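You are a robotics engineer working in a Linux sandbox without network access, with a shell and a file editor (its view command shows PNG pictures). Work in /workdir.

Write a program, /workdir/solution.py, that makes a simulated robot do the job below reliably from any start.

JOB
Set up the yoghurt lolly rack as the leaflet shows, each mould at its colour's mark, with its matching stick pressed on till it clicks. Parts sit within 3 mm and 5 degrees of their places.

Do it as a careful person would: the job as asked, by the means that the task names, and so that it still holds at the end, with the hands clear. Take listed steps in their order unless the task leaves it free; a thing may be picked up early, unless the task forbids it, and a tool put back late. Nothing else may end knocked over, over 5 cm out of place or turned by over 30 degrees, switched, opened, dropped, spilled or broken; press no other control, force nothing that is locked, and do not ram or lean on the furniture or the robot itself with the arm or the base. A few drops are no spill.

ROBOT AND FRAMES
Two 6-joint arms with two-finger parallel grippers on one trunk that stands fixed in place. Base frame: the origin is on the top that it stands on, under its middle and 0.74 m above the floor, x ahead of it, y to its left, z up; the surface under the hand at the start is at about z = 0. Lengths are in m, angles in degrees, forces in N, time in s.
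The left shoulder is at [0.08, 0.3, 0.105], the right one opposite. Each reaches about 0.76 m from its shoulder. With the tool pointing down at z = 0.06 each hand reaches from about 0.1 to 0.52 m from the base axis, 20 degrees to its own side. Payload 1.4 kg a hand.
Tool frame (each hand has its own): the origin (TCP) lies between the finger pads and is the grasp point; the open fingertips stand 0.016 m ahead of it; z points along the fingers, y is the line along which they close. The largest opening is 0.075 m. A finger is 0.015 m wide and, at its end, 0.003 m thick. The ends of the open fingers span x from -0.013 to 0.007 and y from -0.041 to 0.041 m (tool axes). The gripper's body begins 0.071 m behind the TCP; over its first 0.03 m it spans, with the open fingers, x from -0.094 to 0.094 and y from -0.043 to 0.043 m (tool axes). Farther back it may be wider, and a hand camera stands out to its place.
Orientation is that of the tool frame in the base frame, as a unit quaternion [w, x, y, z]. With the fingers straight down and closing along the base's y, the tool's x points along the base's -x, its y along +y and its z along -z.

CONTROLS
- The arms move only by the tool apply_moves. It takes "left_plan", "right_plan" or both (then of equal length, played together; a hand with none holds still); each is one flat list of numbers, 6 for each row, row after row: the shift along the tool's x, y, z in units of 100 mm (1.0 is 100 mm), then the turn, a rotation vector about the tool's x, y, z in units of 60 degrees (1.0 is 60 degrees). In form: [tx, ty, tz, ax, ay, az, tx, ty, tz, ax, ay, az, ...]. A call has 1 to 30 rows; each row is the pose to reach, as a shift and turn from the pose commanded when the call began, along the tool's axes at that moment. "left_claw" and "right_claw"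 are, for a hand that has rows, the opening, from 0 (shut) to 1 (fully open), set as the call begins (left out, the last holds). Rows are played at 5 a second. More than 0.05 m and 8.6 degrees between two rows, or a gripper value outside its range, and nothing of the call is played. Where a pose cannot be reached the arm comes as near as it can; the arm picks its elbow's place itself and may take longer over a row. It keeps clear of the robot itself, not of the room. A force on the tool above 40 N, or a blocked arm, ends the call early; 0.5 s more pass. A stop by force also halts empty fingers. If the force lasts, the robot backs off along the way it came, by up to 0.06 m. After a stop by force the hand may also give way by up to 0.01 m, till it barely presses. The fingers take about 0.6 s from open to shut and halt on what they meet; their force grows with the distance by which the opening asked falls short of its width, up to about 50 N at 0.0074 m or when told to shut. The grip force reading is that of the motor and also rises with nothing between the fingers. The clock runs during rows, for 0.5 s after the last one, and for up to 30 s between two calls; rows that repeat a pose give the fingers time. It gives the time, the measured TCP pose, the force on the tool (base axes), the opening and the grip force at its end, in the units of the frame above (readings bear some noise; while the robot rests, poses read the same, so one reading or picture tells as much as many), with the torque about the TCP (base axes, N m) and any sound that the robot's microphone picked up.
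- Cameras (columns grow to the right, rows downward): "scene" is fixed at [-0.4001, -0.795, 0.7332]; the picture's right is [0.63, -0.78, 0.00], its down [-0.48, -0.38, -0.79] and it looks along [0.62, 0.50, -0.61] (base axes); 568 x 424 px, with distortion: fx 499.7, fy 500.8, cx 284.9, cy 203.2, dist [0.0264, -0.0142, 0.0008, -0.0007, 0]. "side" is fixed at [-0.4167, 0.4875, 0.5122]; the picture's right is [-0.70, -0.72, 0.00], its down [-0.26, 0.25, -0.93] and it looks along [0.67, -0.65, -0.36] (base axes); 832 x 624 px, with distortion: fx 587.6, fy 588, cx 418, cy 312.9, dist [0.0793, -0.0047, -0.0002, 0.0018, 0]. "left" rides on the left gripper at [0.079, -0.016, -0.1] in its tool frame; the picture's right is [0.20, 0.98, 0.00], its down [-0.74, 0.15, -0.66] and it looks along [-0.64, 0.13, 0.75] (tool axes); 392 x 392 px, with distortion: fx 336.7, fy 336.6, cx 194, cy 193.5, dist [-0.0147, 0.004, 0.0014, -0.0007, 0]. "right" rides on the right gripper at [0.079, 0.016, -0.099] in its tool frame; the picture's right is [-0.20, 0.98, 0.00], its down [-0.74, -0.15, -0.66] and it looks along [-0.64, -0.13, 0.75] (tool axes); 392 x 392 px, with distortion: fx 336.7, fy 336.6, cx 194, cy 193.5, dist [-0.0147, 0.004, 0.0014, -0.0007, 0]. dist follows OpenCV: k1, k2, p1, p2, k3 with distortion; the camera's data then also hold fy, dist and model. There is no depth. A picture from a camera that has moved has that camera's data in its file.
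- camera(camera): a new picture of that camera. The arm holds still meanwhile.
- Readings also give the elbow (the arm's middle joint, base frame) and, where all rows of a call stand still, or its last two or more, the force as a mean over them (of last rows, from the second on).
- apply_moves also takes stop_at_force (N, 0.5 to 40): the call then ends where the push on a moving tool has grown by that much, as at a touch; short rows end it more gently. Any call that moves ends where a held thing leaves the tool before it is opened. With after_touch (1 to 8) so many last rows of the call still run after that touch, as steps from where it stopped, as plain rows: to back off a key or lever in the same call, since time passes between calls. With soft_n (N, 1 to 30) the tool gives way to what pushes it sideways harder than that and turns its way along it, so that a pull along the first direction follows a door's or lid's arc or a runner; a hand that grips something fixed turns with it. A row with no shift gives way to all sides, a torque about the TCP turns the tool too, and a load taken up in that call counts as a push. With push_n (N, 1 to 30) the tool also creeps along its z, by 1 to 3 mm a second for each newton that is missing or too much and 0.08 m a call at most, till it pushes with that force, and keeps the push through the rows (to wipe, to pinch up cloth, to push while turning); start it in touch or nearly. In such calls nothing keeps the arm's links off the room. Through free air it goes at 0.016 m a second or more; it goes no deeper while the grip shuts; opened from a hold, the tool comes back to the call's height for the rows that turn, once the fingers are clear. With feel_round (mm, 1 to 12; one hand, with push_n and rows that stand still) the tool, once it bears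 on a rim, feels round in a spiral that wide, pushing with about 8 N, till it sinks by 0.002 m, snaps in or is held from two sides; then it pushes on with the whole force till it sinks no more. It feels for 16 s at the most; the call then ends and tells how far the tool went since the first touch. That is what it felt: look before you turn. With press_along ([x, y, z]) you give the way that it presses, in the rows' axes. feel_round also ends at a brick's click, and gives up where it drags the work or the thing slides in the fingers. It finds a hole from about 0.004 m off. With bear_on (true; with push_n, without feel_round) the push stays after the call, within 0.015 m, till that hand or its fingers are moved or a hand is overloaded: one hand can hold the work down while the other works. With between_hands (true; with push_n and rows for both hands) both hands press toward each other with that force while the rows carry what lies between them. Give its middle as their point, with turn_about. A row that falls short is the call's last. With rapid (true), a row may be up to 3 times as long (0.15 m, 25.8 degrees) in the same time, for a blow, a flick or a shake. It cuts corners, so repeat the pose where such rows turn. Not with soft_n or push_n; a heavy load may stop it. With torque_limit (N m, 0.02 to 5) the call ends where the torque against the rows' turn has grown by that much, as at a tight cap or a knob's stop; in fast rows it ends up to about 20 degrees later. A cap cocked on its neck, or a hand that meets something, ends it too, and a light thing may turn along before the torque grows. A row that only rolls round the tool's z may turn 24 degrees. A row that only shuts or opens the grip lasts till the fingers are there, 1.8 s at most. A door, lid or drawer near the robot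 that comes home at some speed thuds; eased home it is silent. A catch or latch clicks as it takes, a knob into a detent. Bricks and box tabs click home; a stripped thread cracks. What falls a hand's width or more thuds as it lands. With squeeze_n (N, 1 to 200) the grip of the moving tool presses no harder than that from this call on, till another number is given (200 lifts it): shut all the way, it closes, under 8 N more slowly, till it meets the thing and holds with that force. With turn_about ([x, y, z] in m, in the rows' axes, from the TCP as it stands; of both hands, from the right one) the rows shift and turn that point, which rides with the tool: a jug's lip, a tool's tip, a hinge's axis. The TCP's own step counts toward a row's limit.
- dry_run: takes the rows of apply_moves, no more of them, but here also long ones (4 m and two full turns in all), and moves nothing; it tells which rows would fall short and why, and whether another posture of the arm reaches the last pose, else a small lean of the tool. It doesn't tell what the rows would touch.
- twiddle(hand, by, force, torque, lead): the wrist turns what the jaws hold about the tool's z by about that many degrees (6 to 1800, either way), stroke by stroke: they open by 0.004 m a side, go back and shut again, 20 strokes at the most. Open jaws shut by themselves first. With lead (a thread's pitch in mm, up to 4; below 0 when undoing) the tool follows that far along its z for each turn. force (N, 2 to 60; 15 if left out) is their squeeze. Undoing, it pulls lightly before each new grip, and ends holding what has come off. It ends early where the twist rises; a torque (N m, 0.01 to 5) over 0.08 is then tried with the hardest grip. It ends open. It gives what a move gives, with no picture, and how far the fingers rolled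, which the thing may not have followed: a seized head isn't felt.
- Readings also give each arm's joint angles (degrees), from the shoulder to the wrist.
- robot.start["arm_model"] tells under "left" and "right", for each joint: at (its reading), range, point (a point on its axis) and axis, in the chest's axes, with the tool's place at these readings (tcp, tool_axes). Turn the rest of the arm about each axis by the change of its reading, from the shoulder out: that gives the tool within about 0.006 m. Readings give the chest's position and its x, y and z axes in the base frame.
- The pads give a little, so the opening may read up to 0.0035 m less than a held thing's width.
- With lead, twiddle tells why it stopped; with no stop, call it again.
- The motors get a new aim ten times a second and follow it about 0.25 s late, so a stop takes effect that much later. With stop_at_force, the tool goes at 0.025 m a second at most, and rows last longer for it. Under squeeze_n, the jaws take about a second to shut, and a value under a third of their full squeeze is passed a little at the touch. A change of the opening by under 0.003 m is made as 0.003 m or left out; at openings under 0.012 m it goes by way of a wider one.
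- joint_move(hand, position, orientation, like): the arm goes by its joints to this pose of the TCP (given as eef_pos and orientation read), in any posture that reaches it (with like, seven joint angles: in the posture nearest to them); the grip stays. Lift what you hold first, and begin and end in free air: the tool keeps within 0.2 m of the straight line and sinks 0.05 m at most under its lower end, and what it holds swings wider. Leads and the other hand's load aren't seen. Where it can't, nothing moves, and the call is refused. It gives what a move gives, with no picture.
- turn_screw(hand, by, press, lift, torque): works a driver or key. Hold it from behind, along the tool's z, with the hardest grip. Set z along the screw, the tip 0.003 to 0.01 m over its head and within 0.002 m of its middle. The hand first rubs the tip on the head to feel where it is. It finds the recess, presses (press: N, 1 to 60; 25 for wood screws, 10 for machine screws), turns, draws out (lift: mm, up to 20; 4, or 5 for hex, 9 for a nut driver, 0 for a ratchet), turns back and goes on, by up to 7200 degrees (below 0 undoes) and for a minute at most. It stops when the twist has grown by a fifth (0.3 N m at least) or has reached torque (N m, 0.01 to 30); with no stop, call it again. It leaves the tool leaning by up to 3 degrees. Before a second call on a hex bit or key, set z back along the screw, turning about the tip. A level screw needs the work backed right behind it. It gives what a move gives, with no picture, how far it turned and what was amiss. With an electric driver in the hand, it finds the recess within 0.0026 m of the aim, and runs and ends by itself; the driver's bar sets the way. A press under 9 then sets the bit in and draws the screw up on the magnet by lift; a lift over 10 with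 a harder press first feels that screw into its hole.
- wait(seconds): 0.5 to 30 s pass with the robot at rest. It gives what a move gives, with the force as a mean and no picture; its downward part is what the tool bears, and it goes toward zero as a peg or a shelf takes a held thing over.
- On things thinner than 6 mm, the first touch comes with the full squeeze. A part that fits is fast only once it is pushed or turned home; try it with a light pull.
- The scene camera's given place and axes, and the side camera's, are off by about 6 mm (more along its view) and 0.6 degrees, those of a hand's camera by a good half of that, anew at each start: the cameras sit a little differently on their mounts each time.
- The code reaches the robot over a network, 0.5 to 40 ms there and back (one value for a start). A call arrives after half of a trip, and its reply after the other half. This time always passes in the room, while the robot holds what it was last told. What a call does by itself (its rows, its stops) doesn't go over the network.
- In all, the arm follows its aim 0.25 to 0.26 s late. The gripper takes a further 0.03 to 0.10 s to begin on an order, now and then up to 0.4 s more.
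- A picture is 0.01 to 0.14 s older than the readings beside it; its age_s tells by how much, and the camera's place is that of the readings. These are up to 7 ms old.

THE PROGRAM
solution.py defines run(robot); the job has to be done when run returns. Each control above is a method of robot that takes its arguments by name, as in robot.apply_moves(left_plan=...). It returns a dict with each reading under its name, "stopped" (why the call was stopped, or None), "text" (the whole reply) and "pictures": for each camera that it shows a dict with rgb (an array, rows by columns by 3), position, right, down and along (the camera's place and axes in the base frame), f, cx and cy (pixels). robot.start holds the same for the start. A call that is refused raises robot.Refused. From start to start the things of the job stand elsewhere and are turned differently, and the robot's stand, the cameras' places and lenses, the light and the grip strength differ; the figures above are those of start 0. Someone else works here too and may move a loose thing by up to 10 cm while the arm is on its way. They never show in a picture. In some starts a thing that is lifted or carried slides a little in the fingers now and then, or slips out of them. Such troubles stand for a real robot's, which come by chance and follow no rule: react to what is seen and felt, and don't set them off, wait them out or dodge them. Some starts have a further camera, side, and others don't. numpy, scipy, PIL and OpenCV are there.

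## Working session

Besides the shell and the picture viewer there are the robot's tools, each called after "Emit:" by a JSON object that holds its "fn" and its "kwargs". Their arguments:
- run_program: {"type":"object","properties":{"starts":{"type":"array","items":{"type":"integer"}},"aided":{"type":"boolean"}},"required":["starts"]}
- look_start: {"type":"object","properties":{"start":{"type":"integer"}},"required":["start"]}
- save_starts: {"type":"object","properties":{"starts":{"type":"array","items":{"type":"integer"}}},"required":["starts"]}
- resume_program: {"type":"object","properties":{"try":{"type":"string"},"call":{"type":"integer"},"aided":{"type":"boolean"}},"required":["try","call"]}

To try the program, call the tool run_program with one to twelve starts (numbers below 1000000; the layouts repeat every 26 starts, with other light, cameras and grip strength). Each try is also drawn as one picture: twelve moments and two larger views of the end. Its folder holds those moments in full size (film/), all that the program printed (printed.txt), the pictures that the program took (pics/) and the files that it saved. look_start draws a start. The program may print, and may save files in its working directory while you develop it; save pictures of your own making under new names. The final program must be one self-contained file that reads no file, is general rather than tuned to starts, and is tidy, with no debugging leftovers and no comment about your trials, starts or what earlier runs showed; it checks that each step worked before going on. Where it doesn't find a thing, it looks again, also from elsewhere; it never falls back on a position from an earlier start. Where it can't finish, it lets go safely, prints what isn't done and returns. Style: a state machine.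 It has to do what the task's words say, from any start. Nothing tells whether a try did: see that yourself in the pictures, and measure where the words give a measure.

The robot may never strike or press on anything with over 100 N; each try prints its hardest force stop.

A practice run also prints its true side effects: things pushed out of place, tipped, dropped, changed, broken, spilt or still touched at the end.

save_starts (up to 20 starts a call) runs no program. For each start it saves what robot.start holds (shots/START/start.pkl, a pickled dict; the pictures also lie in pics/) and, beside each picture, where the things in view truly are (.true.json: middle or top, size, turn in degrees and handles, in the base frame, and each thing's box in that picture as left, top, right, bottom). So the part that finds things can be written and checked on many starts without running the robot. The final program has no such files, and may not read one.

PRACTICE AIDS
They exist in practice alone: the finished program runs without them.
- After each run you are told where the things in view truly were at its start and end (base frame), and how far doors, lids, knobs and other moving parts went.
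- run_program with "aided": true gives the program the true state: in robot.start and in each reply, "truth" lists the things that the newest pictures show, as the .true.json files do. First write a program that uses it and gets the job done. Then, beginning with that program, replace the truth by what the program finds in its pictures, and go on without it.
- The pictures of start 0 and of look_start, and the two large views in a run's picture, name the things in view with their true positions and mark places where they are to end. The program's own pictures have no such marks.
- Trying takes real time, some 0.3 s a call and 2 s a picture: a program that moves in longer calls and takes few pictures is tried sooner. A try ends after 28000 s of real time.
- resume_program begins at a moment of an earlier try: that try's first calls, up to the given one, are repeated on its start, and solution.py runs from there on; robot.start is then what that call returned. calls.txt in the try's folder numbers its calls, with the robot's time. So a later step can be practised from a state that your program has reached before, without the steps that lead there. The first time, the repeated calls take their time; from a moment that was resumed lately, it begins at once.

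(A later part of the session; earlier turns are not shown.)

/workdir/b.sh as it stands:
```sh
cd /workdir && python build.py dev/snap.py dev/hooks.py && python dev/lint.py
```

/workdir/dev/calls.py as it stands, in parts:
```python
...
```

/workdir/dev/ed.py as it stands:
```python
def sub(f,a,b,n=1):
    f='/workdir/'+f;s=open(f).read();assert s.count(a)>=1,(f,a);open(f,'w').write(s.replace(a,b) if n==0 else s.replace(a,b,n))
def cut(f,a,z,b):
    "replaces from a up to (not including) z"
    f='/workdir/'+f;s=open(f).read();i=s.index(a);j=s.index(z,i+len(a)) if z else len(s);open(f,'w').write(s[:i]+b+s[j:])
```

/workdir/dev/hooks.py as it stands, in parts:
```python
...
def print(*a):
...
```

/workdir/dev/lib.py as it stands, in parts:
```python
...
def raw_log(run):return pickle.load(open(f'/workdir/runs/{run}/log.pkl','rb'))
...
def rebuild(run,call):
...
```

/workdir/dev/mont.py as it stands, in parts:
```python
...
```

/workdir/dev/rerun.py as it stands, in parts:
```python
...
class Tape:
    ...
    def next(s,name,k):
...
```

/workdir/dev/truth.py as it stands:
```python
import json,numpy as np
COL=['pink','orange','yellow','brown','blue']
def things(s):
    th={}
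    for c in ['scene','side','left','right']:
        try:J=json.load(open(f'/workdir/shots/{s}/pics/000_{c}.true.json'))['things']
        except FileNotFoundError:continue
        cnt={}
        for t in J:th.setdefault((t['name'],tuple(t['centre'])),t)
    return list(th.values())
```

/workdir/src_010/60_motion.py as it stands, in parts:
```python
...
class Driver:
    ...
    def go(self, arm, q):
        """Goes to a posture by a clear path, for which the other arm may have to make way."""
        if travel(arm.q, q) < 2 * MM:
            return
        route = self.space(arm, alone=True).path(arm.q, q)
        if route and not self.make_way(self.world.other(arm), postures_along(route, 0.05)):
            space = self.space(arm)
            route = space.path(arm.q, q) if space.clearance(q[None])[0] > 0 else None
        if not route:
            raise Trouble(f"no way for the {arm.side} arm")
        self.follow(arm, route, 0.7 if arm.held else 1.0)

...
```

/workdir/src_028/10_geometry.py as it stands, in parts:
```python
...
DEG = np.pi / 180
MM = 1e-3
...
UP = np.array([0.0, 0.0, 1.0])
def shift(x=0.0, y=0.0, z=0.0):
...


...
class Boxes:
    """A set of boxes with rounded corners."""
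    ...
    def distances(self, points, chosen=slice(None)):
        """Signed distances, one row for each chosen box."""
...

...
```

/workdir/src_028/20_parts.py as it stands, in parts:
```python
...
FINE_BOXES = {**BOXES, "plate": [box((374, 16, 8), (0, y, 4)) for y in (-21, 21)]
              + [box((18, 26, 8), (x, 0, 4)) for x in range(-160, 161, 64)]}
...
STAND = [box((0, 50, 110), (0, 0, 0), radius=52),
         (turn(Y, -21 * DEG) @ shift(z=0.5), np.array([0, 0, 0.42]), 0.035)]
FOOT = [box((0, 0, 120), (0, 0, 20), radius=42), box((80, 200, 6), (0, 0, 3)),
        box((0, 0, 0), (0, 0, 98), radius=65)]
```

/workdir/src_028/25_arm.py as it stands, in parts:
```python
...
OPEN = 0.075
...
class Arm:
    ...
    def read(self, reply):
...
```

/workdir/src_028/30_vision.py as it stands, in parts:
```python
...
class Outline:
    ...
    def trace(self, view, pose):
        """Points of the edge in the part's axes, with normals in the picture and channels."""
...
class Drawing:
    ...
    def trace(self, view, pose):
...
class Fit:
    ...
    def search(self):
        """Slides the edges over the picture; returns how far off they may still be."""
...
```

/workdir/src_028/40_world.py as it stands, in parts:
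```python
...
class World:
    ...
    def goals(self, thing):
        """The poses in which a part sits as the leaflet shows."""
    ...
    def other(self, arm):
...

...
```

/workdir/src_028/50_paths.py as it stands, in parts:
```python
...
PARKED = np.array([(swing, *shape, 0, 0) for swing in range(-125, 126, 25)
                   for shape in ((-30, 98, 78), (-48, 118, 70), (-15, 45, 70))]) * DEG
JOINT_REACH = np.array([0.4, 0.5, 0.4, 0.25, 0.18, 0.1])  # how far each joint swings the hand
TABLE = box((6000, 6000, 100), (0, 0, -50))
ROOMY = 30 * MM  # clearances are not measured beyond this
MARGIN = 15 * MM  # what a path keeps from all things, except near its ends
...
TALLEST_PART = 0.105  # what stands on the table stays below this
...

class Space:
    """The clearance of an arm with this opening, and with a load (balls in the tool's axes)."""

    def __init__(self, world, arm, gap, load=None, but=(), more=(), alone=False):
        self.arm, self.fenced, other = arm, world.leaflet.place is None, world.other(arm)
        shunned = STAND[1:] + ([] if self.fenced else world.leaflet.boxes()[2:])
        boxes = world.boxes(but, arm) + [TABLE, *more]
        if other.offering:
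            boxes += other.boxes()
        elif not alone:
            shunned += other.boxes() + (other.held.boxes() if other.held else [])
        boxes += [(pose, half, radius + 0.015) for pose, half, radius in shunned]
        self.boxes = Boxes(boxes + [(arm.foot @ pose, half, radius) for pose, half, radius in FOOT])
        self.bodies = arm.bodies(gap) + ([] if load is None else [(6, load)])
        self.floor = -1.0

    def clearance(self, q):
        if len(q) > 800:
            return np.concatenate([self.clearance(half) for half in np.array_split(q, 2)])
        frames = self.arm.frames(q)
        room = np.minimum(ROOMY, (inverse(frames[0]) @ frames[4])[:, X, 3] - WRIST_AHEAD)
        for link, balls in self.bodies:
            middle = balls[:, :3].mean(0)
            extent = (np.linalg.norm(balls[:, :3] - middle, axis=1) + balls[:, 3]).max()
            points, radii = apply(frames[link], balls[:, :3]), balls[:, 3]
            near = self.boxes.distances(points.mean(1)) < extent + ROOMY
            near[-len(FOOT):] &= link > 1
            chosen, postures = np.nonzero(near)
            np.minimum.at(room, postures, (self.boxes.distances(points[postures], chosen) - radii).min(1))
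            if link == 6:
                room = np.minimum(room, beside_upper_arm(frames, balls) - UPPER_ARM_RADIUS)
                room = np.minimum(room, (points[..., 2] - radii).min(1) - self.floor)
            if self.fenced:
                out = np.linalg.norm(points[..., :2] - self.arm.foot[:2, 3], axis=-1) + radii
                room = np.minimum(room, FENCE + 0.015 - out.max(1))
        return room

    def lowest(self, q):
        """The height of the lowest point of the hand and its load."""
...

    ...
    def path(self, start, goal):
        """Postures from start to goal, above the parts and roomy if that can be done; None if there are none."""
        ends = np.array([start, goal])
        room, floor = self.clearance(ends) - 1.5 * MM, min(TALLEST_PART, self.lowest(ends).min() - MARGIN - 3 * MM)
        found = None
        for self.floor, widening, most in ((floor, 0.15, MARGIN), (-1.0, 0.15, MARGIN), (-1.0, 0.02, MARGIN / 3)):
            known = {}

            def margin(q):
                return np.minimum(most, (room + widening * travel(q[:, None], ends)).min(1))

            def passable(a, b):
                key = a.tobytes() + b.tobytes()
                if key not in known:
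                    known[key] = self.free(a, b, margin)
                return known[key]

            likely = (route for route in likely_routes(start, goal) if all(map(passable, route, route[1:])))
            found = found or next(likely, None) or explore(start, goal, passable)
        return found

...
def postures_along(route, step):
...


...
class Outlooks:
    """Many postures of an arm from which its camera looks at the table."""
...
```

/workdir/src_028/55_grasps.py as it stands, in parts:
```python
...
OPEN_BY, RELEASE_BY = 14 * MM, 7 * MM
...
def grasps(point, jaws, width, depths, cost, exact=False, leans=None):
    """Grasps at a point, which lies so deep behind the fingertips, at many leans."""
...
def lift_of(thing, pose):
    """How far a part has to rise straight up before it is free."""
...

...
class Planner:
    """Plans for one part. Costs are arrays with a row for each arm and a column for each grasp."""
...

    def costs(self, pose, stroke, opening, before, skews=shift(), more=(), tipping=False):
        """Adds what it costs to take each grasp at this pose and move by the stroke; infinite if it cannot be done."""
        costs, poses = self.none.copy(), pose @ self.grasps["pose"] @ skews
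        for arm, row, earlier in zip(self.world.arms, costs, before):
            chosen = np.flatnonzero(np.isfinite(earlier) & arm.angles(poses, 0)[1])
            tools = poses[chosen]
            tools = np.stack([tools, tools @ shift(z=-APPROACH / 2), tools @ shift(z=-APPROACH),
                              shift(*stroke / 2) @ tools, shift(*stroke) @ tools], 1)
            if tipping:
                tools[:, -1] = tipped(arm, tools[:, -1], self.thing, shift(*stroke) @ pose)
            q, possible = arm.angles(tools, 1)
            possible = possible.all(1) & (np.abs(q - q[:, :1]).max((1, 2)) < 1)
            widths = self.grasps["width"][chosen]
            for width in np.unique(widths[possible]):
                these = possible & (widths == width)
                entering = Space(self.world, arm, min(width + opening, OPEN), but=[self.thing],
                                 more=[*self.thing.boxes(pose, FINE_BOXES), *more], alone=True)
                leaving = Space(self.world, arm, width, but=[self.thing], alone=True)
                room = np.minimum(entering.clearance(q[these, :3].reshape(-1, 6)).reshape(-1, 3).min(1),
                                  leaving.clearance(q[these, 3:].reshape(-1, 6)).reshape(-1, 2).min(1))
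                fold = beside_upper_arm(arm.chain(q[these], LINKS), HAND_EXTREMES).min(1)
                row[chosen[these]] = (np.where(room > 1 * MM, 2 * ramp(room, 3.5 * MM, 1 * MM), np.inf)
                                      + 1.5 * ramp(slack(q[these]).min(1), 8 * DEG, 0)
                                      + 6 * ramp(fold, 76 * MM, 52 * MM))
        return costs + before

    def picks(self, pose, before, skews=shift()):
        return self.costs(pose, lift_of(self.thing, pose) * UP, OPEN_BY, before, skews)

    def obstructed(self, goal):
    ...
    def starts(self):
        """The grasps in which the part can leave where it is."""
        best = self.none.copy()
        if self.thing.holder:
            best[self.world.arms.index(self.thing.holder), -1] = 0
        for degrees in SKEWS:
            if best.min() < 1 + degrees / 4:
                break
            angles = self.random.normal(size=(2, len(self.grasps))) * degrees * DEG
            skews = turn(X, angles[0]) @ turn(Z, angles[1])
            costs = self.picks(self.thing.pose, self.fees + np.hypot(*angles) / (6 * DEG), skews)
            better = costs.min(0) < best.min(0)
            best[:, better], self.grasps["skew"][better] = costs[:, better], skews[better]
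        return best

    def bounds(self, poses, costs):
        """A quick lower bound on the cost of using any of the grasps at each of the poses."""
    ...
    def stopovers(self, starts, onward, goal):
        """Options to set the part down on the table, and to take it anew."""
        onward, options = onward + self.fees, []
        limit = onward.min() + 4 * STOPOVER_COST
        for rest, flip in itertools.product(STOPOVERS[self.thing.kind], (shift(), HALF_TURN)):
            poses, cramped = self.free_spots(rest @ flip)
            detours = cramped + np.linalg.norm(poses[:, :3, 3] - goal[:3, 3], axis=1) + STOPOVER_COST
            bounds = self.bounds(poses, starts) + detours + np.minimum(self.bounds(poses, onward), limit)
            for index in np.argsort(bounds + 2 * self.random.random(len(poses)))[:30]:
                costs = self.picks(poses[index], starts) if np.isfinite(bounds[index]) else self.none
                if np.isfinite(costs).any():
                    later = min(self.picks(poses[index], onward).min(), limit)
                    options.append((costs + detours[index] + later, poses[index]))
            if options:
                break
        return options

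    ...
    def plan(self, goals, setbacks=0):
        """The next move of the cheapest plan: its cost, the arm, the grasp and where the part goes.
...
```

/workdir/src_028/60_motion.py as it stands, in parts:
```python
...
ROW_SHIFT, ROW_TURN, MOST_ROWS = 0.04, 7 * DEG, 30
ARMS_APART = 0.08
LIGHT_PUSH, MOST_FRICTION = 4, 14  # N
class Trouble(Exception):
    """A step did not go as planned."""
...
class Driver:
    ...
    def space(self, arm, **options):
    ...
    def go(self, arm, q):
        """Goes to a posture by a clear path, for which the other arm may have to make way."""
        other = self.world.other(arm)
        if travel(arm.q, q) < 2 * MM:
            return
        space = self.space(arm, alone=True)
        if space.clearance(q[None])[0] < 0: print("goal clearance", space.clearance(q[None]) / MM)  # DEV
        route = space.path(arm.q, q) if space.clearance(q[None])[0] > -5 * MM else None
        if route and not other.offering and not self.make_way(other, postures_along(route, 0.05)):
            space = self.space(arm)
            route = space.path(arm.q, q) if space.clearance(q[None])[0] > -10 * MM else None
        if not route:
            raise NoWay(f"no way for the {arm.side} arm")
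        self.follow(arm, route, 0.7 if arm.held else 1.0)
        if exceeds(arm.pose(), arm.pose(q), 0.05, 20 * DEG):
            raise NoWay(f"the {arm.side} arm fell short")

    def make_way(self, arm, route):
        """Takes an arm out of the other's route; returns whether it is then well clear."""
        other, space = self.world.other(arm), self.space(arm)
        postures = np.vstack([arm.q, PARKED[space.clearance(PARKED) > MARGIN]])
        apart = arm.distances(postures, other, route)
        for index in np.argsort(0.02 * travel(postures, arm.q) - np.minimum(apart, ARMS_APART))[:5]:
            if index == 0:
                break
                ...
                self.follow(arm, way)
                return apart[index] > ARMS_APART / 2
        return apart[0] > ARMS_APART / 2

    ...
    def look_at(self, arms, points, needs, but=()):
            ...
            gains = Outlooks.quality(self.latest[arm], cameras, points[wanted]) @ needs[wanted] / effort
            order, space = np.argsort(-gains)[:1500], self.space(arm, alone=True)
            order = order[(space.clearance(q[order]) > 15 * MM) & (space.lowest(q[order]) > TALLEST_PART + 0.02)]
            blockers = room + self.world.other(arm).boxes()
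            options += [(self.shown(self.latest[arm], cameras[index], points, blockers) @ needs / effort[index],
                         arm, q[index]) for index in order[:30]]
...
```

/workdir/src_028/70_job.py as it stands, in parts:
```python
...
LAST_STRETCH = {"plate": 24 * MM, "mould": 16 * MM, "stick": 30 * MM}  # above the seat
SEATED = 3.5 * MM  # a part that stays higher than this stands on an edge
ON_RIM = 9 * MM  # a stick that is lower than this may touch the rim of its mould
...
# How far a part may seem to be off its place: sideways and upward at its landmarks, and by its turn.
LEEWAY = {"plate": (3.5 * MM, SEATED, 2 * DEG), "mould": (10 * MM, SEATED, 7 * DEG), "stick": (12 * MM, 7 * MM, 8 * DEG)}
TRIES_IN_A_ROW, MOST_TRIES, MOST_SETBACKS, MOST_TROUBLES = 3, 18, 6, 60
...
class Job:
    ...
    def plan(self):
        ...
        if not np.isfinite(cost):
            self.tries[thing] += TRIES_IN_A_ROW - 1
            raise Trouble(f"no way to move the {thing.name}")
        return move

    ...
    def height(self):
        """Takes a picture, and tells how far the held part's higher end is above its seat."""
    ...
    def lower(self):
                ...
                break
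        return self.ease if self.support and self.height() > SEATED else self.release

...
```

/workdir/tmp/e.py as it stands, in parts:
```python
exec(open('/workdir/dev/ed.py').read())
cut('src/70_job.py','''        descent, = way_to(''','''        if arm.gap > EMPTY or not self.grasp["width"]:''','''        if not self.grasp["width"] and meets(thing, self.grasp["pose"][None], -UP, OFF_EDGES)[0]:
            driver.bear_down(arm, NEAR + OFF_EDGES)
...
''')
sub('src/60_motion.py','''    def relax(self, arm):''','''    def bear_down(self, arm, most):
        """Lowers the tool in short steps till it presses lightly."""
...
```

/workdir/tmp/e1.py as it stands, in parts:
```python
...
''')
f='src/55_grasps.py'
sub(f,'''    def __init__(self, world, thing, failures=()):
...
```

```bash
cd /workdir && python - <<'E'
exec(open('/workdir/dev/ed.py').read())
f='src/55_grasps.py'
sub(f,'''    def costs(self, pose, stroke, opening, before, skews=shift(), more=(), tipping=False):
        """Adds what it costs to take each grasp at this pose and move by the stroke; infinite if it cannot be done."""
        costs, poses = self.none.copy(), pose @ self.grasps["pose"] @ skews
''','''    def costs(self, pose, stroke, opening, before, skews=shift(), more=(), tipping=False, touching=False):
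        """Adds what it costs to take each grasp at this pose and move by the stroke; infinite if it cannot be done.

        The open hand keeps clear of the part itself, unless it may be touching.
        """
        costs, poses = self.none.copy(), pose @ self.grasps["pose"] @ skews
        more = [*more, *([] if touching else self.thing.boxes(pose, FINE_BOXES))]
''')
sub(f,'''                entering = Space(self.world, arm, min(width + opening, OPEN), but=[self.thing],
                                 more=[*self.thing.boxes(pose, FINE_BOXES), *more], alone=True)
''','''                entering = Space(self.world, arm, min(width + opening, OPEN), but=[self.thing], more=more, alone=True)
''')
sub(f,'''    def picks(self, pose, before, skews=shift()):
        return self.costs(pose, lift_of(self.thing, pose) * UP, OPEN_BY, before, skews)
''','''    def picks(self, pose, before, **options):
        return self.costs(pose, lift_of(self.thing, pose) * UP, OPEN_BY, before, **options)
''')
sub(f,'np.hypot(*angles) / (6 * DEG), skews)','np.hypot(*angles) / (6 * DEG), skews=skews)')
sub(f,'''                costs = self.picks(poses[index], starts) if np.isfinite(bounds[index]) else self.none
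''','''                costs = self.picks(poses[index], starts, touching=held) if np.isfinite(bounds[index]) else self.none
''')
sub(f,'''        onward, options = onward + self.fees, []
''','''        onward, options, held = onward + self.fees, [], bool(self.thing.holder)
''')
sub('src/70_job.py','''            self.tries[thing] += TRIES_IN_A_ROW - 1
            raise Trouble(f"no way''','''            self.tries[thing] += 0 if thing.holder else TRIES_IN_A_ROW - 1
            raise Trouble(f"no way''')
f='src/50_paths.py'
sub(f,'(-48, 118, 70), (-15, 45, 70))','(-48, 118, 70), (-15, 45, 70), (15, 50, 70))')
sub(f,'''        if other.offering:
            boxes += other.boxes()
        elif not alone:
            shunned += other.boxes() + (other.held.boxes() if other.held else [])
        boxes += [(pose, half, radius + 0.015) for pose, half, radius in shunned]
''','''        if other.offering:
            boxes += other.boxes()
        elif not alone:
            boxes += swollen(other.boxes() + (other.held.boxes() if other.held else []), 2 * MARGIN)
''')
sub(f,'''        shunned = STAND[1:] + ([] if self.fenced else world.leaflet.boxes()[2:])
        boxes = world.boxes(but, arm) + [TABLE, *more]
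''','''        pole_and_wall = STAND[1:] + ([] if self.fenced else world.leaflet.boxes()[2:])
        boxes = world.boxes(but, arm) + [TABLE, *more] + swollen(pole_and_wall, MARGIN)
''')
sub(f,'''class Space:''','''def swollen(boxes, margin):
    return [(pose, half, radius + margin) for pose, half, radius in boxes]


class Space:''')
f='src/60_motion.py'
sub(f,'ARMS_APART = 0.08','ARMS_APART, ARMS_CLOSE = 0.1, 0.06')
sub(f,'> ARMS_APART / 2','> ARMS_CLOSE',0)
sub(f,'space.clearance(q[None])[0] > -10 * MM','space.clearance(q[None])[0] > -20 * MM')
sub(f,'''            order, space = np.argsort(-gains)[:1500], self.space(arm, alone=True)
            order = order[(space.clearance(q[order]) > 15 * MM) & (space.lowest(q[order]) > TALLEST_PART + 0.02)]
            blockers = room + self.world.other(arm).boxes()
''','''            order, space, other = np.argsort(-gains)[:1500], self.space(arm, alone=True), self.world.other(arm)
            order = order[(space.clearance(q[order]) > MARGIN) & (space.lowest(q[order]) > TALLEST_PART + 0.02)
                          & (arm.distances(q[order], other, other.q[None]) > ARMS_APART)]
            blockers = room + other.boxes()
''')
E
sh b.sh | tail -3; cat dev/p36.py; python dev/p36.py 028_start115 543 'yellow stick' | tail -5; ls dev; grep -v " press " runs/028_start121/trace.txt | awk '/locate plate/{f=1} f' | cut -c1-120 | head -60
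```

```text
unused globals ['SLOT', 'UPRIGHT', '_', '_JOB', 'os']
unused members []
unknown self attrs []
exec(open('/workdir/dev/lib.py').read())
run,call,name=sys.argv[1],int(sys.argv[2]),sys.argv[3]
w=rebuild(run,call);th=next(t for t in w.things if t.name==name)
for t in w.sticks:t.clicked=t.fitted
P=Planner(w,th)
print('feet',[a.foot[:3,3] for a in w.arms],'pose',th.pose[:3,3])
s=P.starts();print('starts',np.isfinite(s).sum(1),s.min(1))
for g in w.goals(th):
    c=P.placings(g);print('goal',g[:3,3],'placings',np.isfinite(c).sum(1),c.min(1),'obstr',P.obstructed(g))
    for a in w.arms:
        G=P.grasps[P.grasps['exact']];lean=np.arccos(np.clip(-G['pose'][:,2,2],-1,1))/DEG
        ok=[a.angles(shift(z=z)@g@G['pose']@shift(z=b),1)[1] for z,b in((0,0),(0,-.03),(.061,0))]
        allok=np.all(ok,0);print(a.side,'r %.3f'%np.linalg.norm((g[:3,3]-a.foot[:3,3])[:2]),[o.sum() for o in ok],allok.sum(),np.unique(lean[allok].round()))
        for i in np.flatnonzero(allok)[:: max(1,allok.sum()//6)]:
            sp=Space(w,a,G['width'][i]+RELEASE_BY,but=[th],more=th.boxes(g),alone=True)
            for z,b in((0,0),(0,-.03),(.061,0)):
                q=a.angles(shift(z=z)@g@G['pose'][i]@shift(z=b),1)[0];print('    ',round(lean[i]),z,b,round(sp.clearance(q[None])[0]*1000,1),end='')
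            print()
     78 0 0 3.2     78 0 -0.03 -16.2     78 0.061 0 3.5
     24 0 0 3.4     24 0 -0.03 9.1     24 0.061 0 30.0
     48 0 0 -4.2     48 0 -0.03 -5.5     48 0.061 0 30.0
     72 0 0 -6.2     72 0 -0.03 -26.8     72 0.061 0 4.8
     18 0 0 3.4     18 0 -0.03 18.2     18 0.061 0 30.0
b33.py
blk.py
c1.py
c2.py
c3.py
c4.py
c5.py
c6.py
c7.py
calls.py
col2.py
colstat.py
dry.py
e1.py
e2.py
e3.py
ed.py
edge0.py
errors.npy
explib.py
f1.py
fake.py
feas.py
feas2.py
feas3.py
feat.py
g1.py
g2.py
h1.py
h2.py
h3.py
held.py
heldshow.py
hooks.py
hue.py
hue2.py
ins.py
ins2.py
jq.py
kin.py
lay.py
lib.py
lint.py
mc.py
mkresume.py
mont.py
msgs.py
p1.py
p2.py
p3.py
p36.py
p36b.py
p37.py
presses.py
prof.py
r120.py
r53.py
r56.py
r57.py
rerun.py
resnap.py
savesurv.py
selfc.py
selfc2.py
selfc3.py
selfc4.py
selfc5.py
sh1.py
sh2.py
show.py
sil.py
skew.py
slots.py
snap.py
stiff.py
stiff2.py
summ.py
sv.py
svs.py
t1.py
t10.py
t11.py
t12.py
t13.py
t14.py
t15.py
t16.py
t2.py
t3.py
t4.py
t5.py
t6.py
t7.py
t8.py
t9.py
top.py
topmap.py
truth.py
vz.py
x_body.py
x_dry.py
x_stiff.py
x_survey.py
xresume.py
xshove.py
25 > locate plate None None
29 plan 0.2 right [-0.  0.  9.] [ 0.  0. -1.] 58 skew 0 [ 0.2  -0.2   0.05]
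29 > reach plate r None
34 > take plate r None
37 plate taken [-0.1  0.1 -0.   0.4  0.4  0.4] gap 57.7 True
39 > carry plate r 90.6
40 first look [ 0.4  0.1  0.1 -0.  -0.1 -0.9] (np.int64(191), np.float64(0.69))
40 plan 0.3 right [0. 0. 8.] [ 0.  0. -1.] 58 skew 0 [ 0.2  -0.2   0.05]
46 > align plate r 99.8
48 > lower plate r 101.3
58 plate down [ 0.6  0.4  0.  -0.6  0.1  2.6]
58 > ease plate r None
59 > lower plate r 111.8
60 lower: the plate did not go in
60 > recover plate r None
63 > carry plate r 116.5
64 first look [-0. -0.  0. -0. -0.  0.] (np.int64(191), np.float64(0.72))
64 plan 1.2 right [0. 0. 9.] [ 0.  0. -1.] 58 skew 0 [ 0.2  -0.2   0.05]
74 > align plate r 132.4
76 > lower plate r 134.0
86 plate down [ 0.3  0.4 -0.1 -0.6  0.9  2.7]
86 > ease plate r None
87 > lower plate r 144.7
88 lower: the plate did not go in
88 > recover plate r None
91 > carry plate r 149.4
92 first look [ 0.  0.  0. -0. -0. -0.] (np.int64(191), np.float64(0.73))
92 plan 4.2 right [0. 0. 9.] [ 0. -0. -1.] 58 skew 0 [ 0.2  -0.2   0.05]
102 > align plate r 165.6
106 > lower plate r 168.9
116 plate down [ 0.3  0.4 -0.1 -0.6  0.3  2.7]
116 > ease plate r None
117 > lower plate r 179.2
118 lower: the plate did not go in
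118 > recover plate r None
121 > carry plate r 183.5
122 first look [-0.  0.  0. -0. -0. -0.] (np.int64(191), np.float64(0.72))
122 plan 0.2 right [0. 0. 9.] [ 0. -0. -1.] 58 skew 0 [ 0.33 -0.19  0.01]
125 > align plate r 188.8
129 > lower plate r 192.3
135 > release plate r 198.8
140 plate rests [-0.1  0.2  0.   0.4 -0.3  0.7] False False False
140 > locate plate r None
143 plan 0.2 right [ 0. -0.  9.] [-0.  0. -1.] 58 skew 0 [ 0.21 -0.2   0.05]
143 > reach plate r None
148 > take plate r None
151 plate taken [ 0.1  0.  -0.   0.3 -0.9  0.3] gap 57.7 True
153 > carry plate r 226.0
154 first look [ 0.6 -0.   0.1  0.1  0.3 -0.2] (np.int64(189), np.float64(0.81))
154 plan 0.4 right [-0.  0.  9.] [-0. -0. -1.] 58 skew 0 [ 0.21 -0.2   0.05]
160 > align plate r 235.2
162 > lower plate r 237.0
171 plate down [ 0.1  0.1 -0.  -0.1  0.1  1.7]
171 > release plate r None
176 plate rests [ 0.5 -0.2 -0.   1.4 -0.4  0.8] False True False
176 > locate pink mould r None
176 plan 0.7 left [ 1. -0. 83.] [-0.2  0.  -1. ] 27 skew 0 [ 0.2  -0.07  0.01]
177 > reach pink mould l 255.8
182 > take pink mould l None
185 pink mould taken [ 0.  -0.2  0.2  1.   1.2 -0.7] gap 26.3 True
```

```bash
cd /workdir && python dev/calls.py 028_start121 53 59 | cut -c1-140; python - <<'E'
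import glob,re,numpy as np
H={'plate':[],'mould':[]}
for f in sorted(glob.glob('/workdir/runs/02[02378]*/trace.txt')):
    for l in open(f):
        m=re.search(r'(plate|mould) down \[(.*)\]',l)
        if m:
            v=np.array(m.group(2).split(),float);H[m.group(1)].append(v[5]+(abs(v[1])*2.97 if m.group(1)=='plate' else 0))
for k,v in H.items():print(k,dict(zip(*[x.tolist() for x in np.unique(np.round(np.array(v)*2)/2,return_counts=True)])))
E
cat > tmp/t12.py <<'E'
exec(open('/workdir/dev/lib.py').read())
w=rebuild(sys.argv[1],int(sys.argv[2]));th=next(t for t in w.things if t.name==sys.argv[3])
for t in w.sticks:t.clicked=t.fitted
c,a,g,p=Planner(w,th).plan(w.goals(th));print(c,a.side,p)
E
python tmp/t12.py 028_start115 543 'yellow stick'
```

```text
53 r 2 {} [ 205.  -203.3   77.1] F [ 0.1  0.1 -1.1] gap 57.7  
54 r 2 {'stop_at_force': 10} [ 205.3 -203.1   74.3] F [-0.1 -1.1 -0.7] gap 57.7  
55 r 3 {'stop_at_force': 10} [ 205.2 -202.9   70.1] F [ 0.2  0.2 -0.7] gap 57.7  
56 r 2 {'stop_at_force': 10} [ 204.8 -202.8   66.1] F [ 0.3 -0.2 -0.5] gap 57.7  
57 r 5 {'stop_at_force': 10} [ 204.  -202.4   55.9] F [-0.2 -0.8  0.6] gap 57.7 stopped in row 5  
59 r 2 {} [ 204.3 -202.9   61.3] F [ 0.9  0.3 -1.8] gap 57.7  
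plate {-0.5: 2, -0.0: 2, 0.5: 12, 1.0: 17, 1.5: 5, 2.0: 11, 2.5: 4, 3.0: 2, 3.5: 2, 4.0: 3, 9.0: 1, 14.5: 1, 17.0: 2, 19.5: 2, 21.0: 1, 23.5: 1}
mould {-6.5: 1, -2.5: 1, -2.0: 1, -1.5: 6, -1.0: 17, -0.5: 28, 0.0: 85, 0.5: 70, 1.0: 21, 1.5: 5, 2.0: 6, 2.5: 16, 3.0: 18, 3.5: 23, 4.0: 11, 4.5: 4, 5.0: 4, 5.5: 2, 6.0: 3, 6.5: 2, 7.0: 8, 7.5: 5, 8.0: 1, 8.5: 7, 10.0: 3, 10.5: 1, 12.0: 1, 14.0: 1}
6.1531635250258 right [[ 0.766 -0.177  0.618  0.243]
 [ 0.643  0.211 -0.736  0.063]
 [ 0.     0.961  0.276  0.016]
 [ 0.     0.     0.     1.   ]]
```

```bash
cd /workdir && python - <<'E'
exec(open('/workdir/dev/ed.py').read())
f='src/70_job.py'
sub(f,'SEATED = 3.5 * MM  # a part that stays higher than this stands on an edge','SEATED = {"plate": 7 * MM, "mould": 3.5 * MM}  # a part that stays higher than this stands on an edge')
sub(f,'''LEEWAY = {"plate": (3.5 * MM, SEATED, 2 * DEG), "mould": (10 * MM, SEATED, 7 * DEG), "stick": (12 * MM, 7 * MM, 8 * DEG)}''','''LEEWAY = {"plate": (3.5 * MM, 3.5 * MM, 2 * DEG), "mould": (10 * MM, 3.5 * MM, 7 * DEG),
          "stick": (12 * MM, 7 * MM, 8 * DEG)}''')
sub(f,'self.height() > SEATED else','self.height() > SEATED[thing.kind] else')
E
sh b.sh | tail -3; grep -v " press " runs/028_start114/trace.txt | awk '$1>=100 && $1<=330' | grep -vE "> (reach|take|carry|align|lower|release|recover)|first look" | cut -c1-120 | head -70
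```

```text
unused globals ['SLOT', 'UPRIGHT', '_', '_JOB', 'os']
unused members []
unknown self attrs []
105 plate down [-0.   0.2 -0.   0.1 -0.2  0.1]
110 plate rests [ 0.6  0.  -0.1  0.7  0.2  0. ] False True False
110 > locate pink mould r None
110 plan 6.8 right [ 0.  8. 23.] [-0.  -0.9 -0.5] 40 skew 0 True
118 take: the hand met something on its way to the pink mould
121 > locate pink mould r 353.1
121 plan 8.2 right [ 0.  8. 23.] [-0.  -0.9 -0.5] 40 skew 0 True
132 take: the hand met something on its way to the pink mould
135 > locate pink mould r 372.5
135 plan 8.5 right [ 0.  7. 77.] [-0.  -1.  -0.1] 48 skew 0 True
146 take: the hand met something on its way to the pink mould
149 > locate orange mould r 396.5
149 plan 0.9 left [ 2. -0. 83.] [-0.3  0.  -1. ] 27 skew 0 [ 0.18 -0.13  0.01]
159 orange mould taken [ 0.3 -0.   0.1 -0.9 -0.7  0.4] gap 26.2 True
162 plan 0.7 left [ 5.  0. 83.] [-0.3  0.  -1. ] 27 skew 0 [ 0.18 -0.13  0.01]
178 orange mould down [ 1.7 -1.2 -0.5  1.2  1.2  3.7]
178 > ease orange mould l None
189 lower: the orange mould has turned in the hand
193 plan 2.2 left [ 9. -0. 79.] [-0.5 -0.  -0.9] 27 skew 0 [ 0.18 -0.13  0.01]
210 orange mould down [-0.6  1.9  0.2 -5.5 -1.8  3.5]
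215 orange mould rests [-2.6 -1.   1.3 -0.4 -3.5 -1.6] False True False
215 > locate yellow mould l None
215 plan 0.5 right [-0.  0. 83.] [ 0.  0. -1.] 27 skew 0 [ 0.18 -0.19  0.01]
226 yellow mould taken [ 0.1  0.3  0.1 -0.1  0.4  1.3] gap 26.4 True
229 plan 0.4 right [-0.  0. 84.] [ 0.  0. -1.] 27 skew 0 [ 0.18 -0.19  0.01]
245 yellow mould down [ 0.  -0.2 -0.1  0.7 -0.6 -0.7]
250 yellow mould rests [-0.3 -0.1 -0.4 -0.1 -0.6 -0.8] False True False
250 > locate brown mould r None
250 plan 0.8 right [-1.  0. 73.] [ 0.2  0.  -1. ] 26 skew 0 [ 0.18 -0.25  0.01]
258 brown mould taken [-0.   0.3  0.1 -0.5  0.2 -0.4] gap 25.3 True
261 plan 1.6 right [-3.  1. 73.] [ 0.2 -0.  -1. ] 26 skew 0 [ 0.18 -0.25  0.01]
277 brown mould down [-0.3  0.1  0.1  1.1 -0.1 -0.8]
282 brown mould rests [-1.6  1.4  0.1  0.6 -3.2 -2.8] False True False
282 > locate blue mould r None
282 plan 5.1 right [-0. -3. 71.] [ 0.   0.9 -0.4] 47 skew 0 [ 0.11 -0.66  0.  ]
291 blue mould taken [ 0.2 -0.1 -0.  -0.8  0.1  0. ] gap 46.9 True
294 plan 5.0 right [-0. -3. 70.] [-0.   0.9 -0.4] 47 skew 0 [ 0.11 -0.66  0.  ]
312 blue mould rests [-0.9 -0.   0.7 -0.8  1.6  1.2] False False False
312 > locate blue mould r None
312 plan 1.7 right [-0.  0. 73.] [ 0.  0. -1.] 26 skew 0 [ 0.17 -0.32  0.01]
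321 blue mould taken [0.2 0.1 0.2 0.4 0.4 1.5] gap 25.3 True
324 plan 1.8 right [ 0.  0. 74.] [ 0. -0. -1.] 26 skew 0 [ 0.17 -0.32  0.01]
```

```bash
cd /workdir && python - <<'E'
exec(open('/workdir/dev/ed.py').read())
f='src/50_paths.py'
cut(f,'class Space:','''        self.bodies = arm.bodies''','''class Space:
    """The clearance of an arm with this opening, and with a load (balls in the tool's axes).

    Room to the other arm counts only half, except at a handover; if the arm is `alone`, it is left out.
    """

    def __init__(self, world, arm, gap, load=None, but=(), more=(), alone=False):
        self.arm, self.fenced, other = arm, world.leaflet.place is None, world.other(arm)
        pole_and_wall = STAND[1:] + ([] if self.fenced else world.leaflet.boxes()[2:])
        shunned, boxes = [], world.boxes(but, arm) + [TABLE, *more] + swollen(pole_and_wall)
        if other.offering:
            boxes += other.boxes()
        elif not alone:
            shunned = swollen(other.boxes() + (other.held.boxes() if other.held else []))
        boxes += [(arm.foot @ pose, half, radius) for pose, half, radius in FOOT]
        self.boxes, self.weights = Boxes(shunned + boxes), np.repeat((0.5, 1), (len(shunned), len(boxes)))
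''')
sub(f,'''def swollen(boxes, margin):
    return [(pose, half, radius + margin) for''','''def swollen(boxes):
    return [(pose, half, radius + MARGIN) for''')
sub(f,'''< extent + ROOMY
''','''< extent + ROOMY / self.weights[:, None]
''')
sub(f,'''            np.minimum.at(room, postures, (self.boxes.distances(points[postures], chosen) - radii).min(1))
''','''            gaps = (self.boxes.distances(points[postures], chosen) - radii).min(1)
            np.minimum.at(room, postures, gaps * self.weights[chosen])
''')
sub(f,'''        found = None
        for self.floor,''','''        if room[1] < -6.5 * MM:
            return None
        found = None
        for self.floor,''')
f='src/60_motion.py'
cut(f,'''        space = self.space(arm, alone=True)
        if space.clearance''','''        if not route:''','''        route = self.space(arm, alone=True).path(arm.q, q)
        if route and not other.offering and not self.make_way(other, postures_along(route, 0.05)):
            route = self.space(arm).path(arm.q, q)
            print("tight way", bool(route), self.space(arm).clearance(np.array([arm.q, q])) / MM)  # DEV
''')
E
sh b.sh | tail -3; sed -n '/def go/,/def park/p' src/60_motion.py; cat dev/fake.py | head -60; cat feas.sh
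```

```text
unused globals ['SLOT', 'UPRIGHT', '_', '_JOB', 'os']
unused members []
unknown self attrs []
    def go(self, arm, q):
        """Goes to a posture by a clear path, for which the other arm may have to make way."""
        other = self.world.other(arm)
        if travel(arm.q, q) < 2 * MM:
            return
        route = self.space(arm, alone=True).path(arm.q, q)
        if route and not other.offering and not self.make_way(other, postures_along(route, 0.05)):
            route = self.space(arm).path(arm.q, q)
            print("tight way", bool(route), self.space(arm).clearance(np.array([arm.q, q])) / MM)  # DEV
        if not route:
            raise NoWay(f"no way for the {arm.side} arm")
        self.follow(arm, route, 0.7 if arm.held else 1.0)
        if exceeds(arm.pose(), arm.pose(q), 0.05, 20 * DEG):
            raise NoWay(f"the {arm.side} arm fell short")

    def make_way(self, arm, route):
        """Takes an arm out of the other's route; returns whether it is then well clear."""
        other, space = self.world.other(arm), self.space(arm)
        postures = np.vstack([arm.q, PARKED[space.clearance(PARKED) > MARGIN]])
        apart = arm.distances(postures, other, route)
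        for index in np.argsort(0.02 * travel(postures, arm.q) - np.minimum(apart, ARMS_APART))[:5]:
            if index == 0:
                break
            way = space.path(arm.q, postures[index])
            if way:
                self.follow(arm, way)
                return apart[index] > ARMS_CLOSE
        return apart[0] > ARMS_CLOSE

    def park(self, arm):
class Dummy:
    "ideal robot that returns the start pictures: for trying the planning offline"
    def __init__(s,start):
        s.start=start;s.r=dict(start);s.arms={n:Arm(n,start) for n in('left','right')};s.pose={n:a.reading for n,a in s.arms.items()};s.n=0
    def apply_moves(s,**k):
        for n in s.pose:
            if n+'_plan' in k:
                R=np.reshape(k[n+'_plan'],(-1,6));assert len(R)<=30;P=[s.pose[n]]+[s.pose[n]@from_twist(np.r_[r[3:]*60*DEG,r[:3]/10]) for r in R];s.n+=len(R)
                for a,b in zip(P,P[1:]):d=difference(a,b);assert d[0]<.05 and d[1]<8.6*DEG,d
                s.pose[n]=P[-1];tw=to_twist(P[-1])[:3];an=np.linalg.norm(tw);s.r[n+'_orientation']=[np.cos(an/2),*(tw/an*np.sin(an/2))];s.r[n+'_eef_pos']=P[-1][:3,3]
        return s.r
    def camera(s,camera):
        C=s.pose[camera]@s.arms[camera].given_mount;return {'pictures':{camera:{**s.start['pictures'][camera],'position':C[:3,3],'right':C[:3,0],'down':C[:3,1],'along':C[:3,2]}}}
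cd /workdir; (python dev/feas.py $(seq 0 2 25) > tmp/f0.txt 2>&1 &  python dev/feas.py $(seq 1 2 25) > tmp/f1.txt 2>&1; wait); cat tmp/f0.txt tmp/f1.txt | sort -n
```

```bash
cd /workdir && cat > tmp/t13.py <<'E'
exec(open('/workdir/dev/lib.py').read())
def fine(w):
    B=[np.array([np.r_[p[:3,3],r] for p,_,r in a.boxes()]) for a in w.arms]
    return (np.linalg.norm(B[0][:,None,:3]-B[1][:,:3],axis=-1)-B[0][:,None,3]-B[1][:,3]).min()/MM
Outlooks.__init__=lambda *a:None
for run,c in(('020_start22',356),('020_start22',376),('028_start126',352),('027_start112',384),('020_start21',460),('020_start21',526),('018_start25',120),('027_start117',124),('018_start21',111),('022_start36',119),('028_start114',116),('027_start116',396)):
    L=raw_log(run);S=[(int(l.split()[0]),l.split()[2]) for l in open(f'/workdir/runs/{run}/trace.txt') if l.split()[1:2]==['>']]
    c0=max(k for k,s in S if k<c and s in('reach','carry','inspect'));c1=min(k for k,s in S if k>c0)
    w1=rebuild(run,c1);w=rebuild(run,c0+1);i=int(any('right' in str(x) for x in L[c1][1].items()));a=w.arms[i]
    d=Driver(None,w);least=[999];moves=[]
    def follow(arm,route,pace=1):
        moves.append(arm.side[0]+str((route[-1][:2]/DEG).round()))
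        for q in postures_along(route,.02):arm.q=q;least.append(fine(w))
    d.follow=follow;t0=time.process_time()
    try:d.go(a,w1.arms[i].q);r='ok'
    except Trouble as e:r=e
    print(run,c0,c1,dict(S)[c0],r,'was %.0f now %.0f least %.0f'%(fine(w1),fine(w),min(least)),moves,'%.1fs'%(time.process_time()-t0))
E
python tmp/t13.py
```

```text
tight way True [30.     5.358]
020_start22 352 358 carry ok was 24 now 48 least 48 ['r[-75.  15.]', 'l[-92.  45.]'] 0.5s
tight way True [30.     5.358]
020_start22 352 358 carry ok was 24 now 48 least 48 ['r[-75.  15.]', 'l[-92.  45.]'] 0.5s
028_start126 333 339 carry ok was 52 now 93 least 93 ['r[-100.   15.]', 'l[-91.  29.]'] 0.4s
tight way True [30.     5.842]
027_start112 380 385 reach ok was 18 now 50 least 50 ['l[100.  15.]', 'r[84. 49.]'] 0.4s
020_start21 443 449 carry ok was 17 now 69 least 69 ['r[-100.   15.]', 'l[-94.  36.]'] 0.6s
tight way True [30.    15.019]
020_start21 516 522 reach ok was 29 now 55 least 55 ['r[-125.   15.]', 'l[-70.  43.]'] 1.4s
tight way True [30.    27.035]
018_start25 117 121 reach ok was 16 now 69 least 69 ['l[125.  15.]', 'r[91. 44.]'] 0.6s
tight way True [30.     6.651]
027_start117 113 120 reach ok was 28 now 36 least 36 ['l[-125.  -30.]', 'r[83. 37.]'] 0.4s
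tight way True [30.     3.127]
018_start21 99 106 reach ok was 25 now 51 least 51 ['l[125.  15.]', 'r[72. 45.]'] 0.9s
022_start36 109 116 reach ok was 50 now 84 least 84 ['l[125.  15.]', 'r[80. 59.]'] 0.9s
028_start114 110 115 reach ok was 35 now 77 least 77 ['l[125.  15.]', 'r[77. 42.]'] 0.6s
tight way True [27.469  5.868]
027_start116 385 392 reach ok was 64 now 65 least 50 ['l[125.  15.]', 'r[68. 54.]'] 0.6s
```

```bash
cd /workdir && ls && cp -r src src_030 && grep -n "DEV" src/*.py && wc -l src/*.py && cat b.sh build.py
```

```text
b.sh
build.py
dev
feas.sh
pics
runs
shots
solution.py
src
src_010
src_014
src_016
src_018
src_020
src_022
src_023
src_027
src_028
src_pre19
src_pre20
start0
tmp
tr.sh
src/60_motion.py:77:            print("tight way", bool(route), self.space(arm).clearance(np.array([arm.q, q])) / MM)  # DEV
src/70_job.py:102:        print("plan", round(cost, 1), move[0].side, (move[1]["pose"][:3, 3] / MM).round(), move[1]["pose"][:3, 2].round(1), round(move[1]["width"] / MM), "skew", round(difference(shift(), move[1]["skew"])[1] / DEG), move[2] is None or (move[2] if move[2].ndim == 1 else move[2][:3, 3]).round(2))  # DEV
src/70_job.py:137:            print("in hand search", thing.name, thing.shown_in(view))  # DEV
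src/70_job.py:154:        print(self.thing.name, "down", (to_twist(offset) / spread(1, 1)).round(1))  # DEV
src/70_job.py:186:                    print("afresh")  # DEV
src/70_job.py:291:            print("bearing", ((arm.pose() - tool)[:3, 3] / MM).round(), arm.force)  # DEV
src/70_job.py:295:        print("shoved", round(arm.gap / MM, 1), ((arm.pose() - tool)[:3, 3] / MM).round(), arm.force)  # DEV
src/70_job.py:311:        print(thing.name, "taken", (to_twist(inverse(arm.pose()) @ pose @ grasp["pose"] @ grasp["skew"]) / spread(1, 1)).round(1), "gap", round(arm.gap / MM, 1), thing.shown_in(driver.latest[arm]))  # DEV
src/70_job.py:337:        grip = thing.grip  # DEV
src/70_job.py:340:        print("first look", (to_twist(thing.grip @ inverse(grip)) / spread(1, 1)).round(1), thing.fit and (thing.fit.count, round(thing.fit.share, 2)))  # DEV
src/70_job.py:417:            print("press", (to_twist(inverse(tool) @ arm.pose()) / spread(1, 1)).round(1), "above", round(above / MM, 1), arm.force, (arm.strain / DEG).round(1), (aside / MM).round(1), driver.clicked)  # DEV
src/70_job.py:450:        print(thing.name, "rests", (to_twist(inverse(pose) @ thing.pose) / spread(1, 1)).round(1), thing.clicked, thing.fitted, thing.lost)  # DEV
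src/70_job.py:491:        print("inspect", [t.name for t in wrong], [(round(difference(world.nearest_goal(t), t.pose)[0] / MM, 1), t.misses) for t in outer])  # DEV
   147 src/10_geometry.py
   107 src/20_parts.py
   199 src/25_arm.py
   342 src/30_vision.py
   336 src/40_world.py
   326 src/45_search.py
   185 src/50_paths.py
   264 src/55_grasps.py
   109 src/57_shoves.py
   185 src/60_motion.py
   507 src/70_job.py
  2707 total
cd /workdir && python build.py dev/snap.py dev/hooks.py && python dev/lint.py
import glob,sys
parts=sorted(glob.glob('/workdir/src/*.py'))+sys.argv[1:]
open('/workdir/solution.py','w').write(''.join(open(p).read() for p in parts))
```

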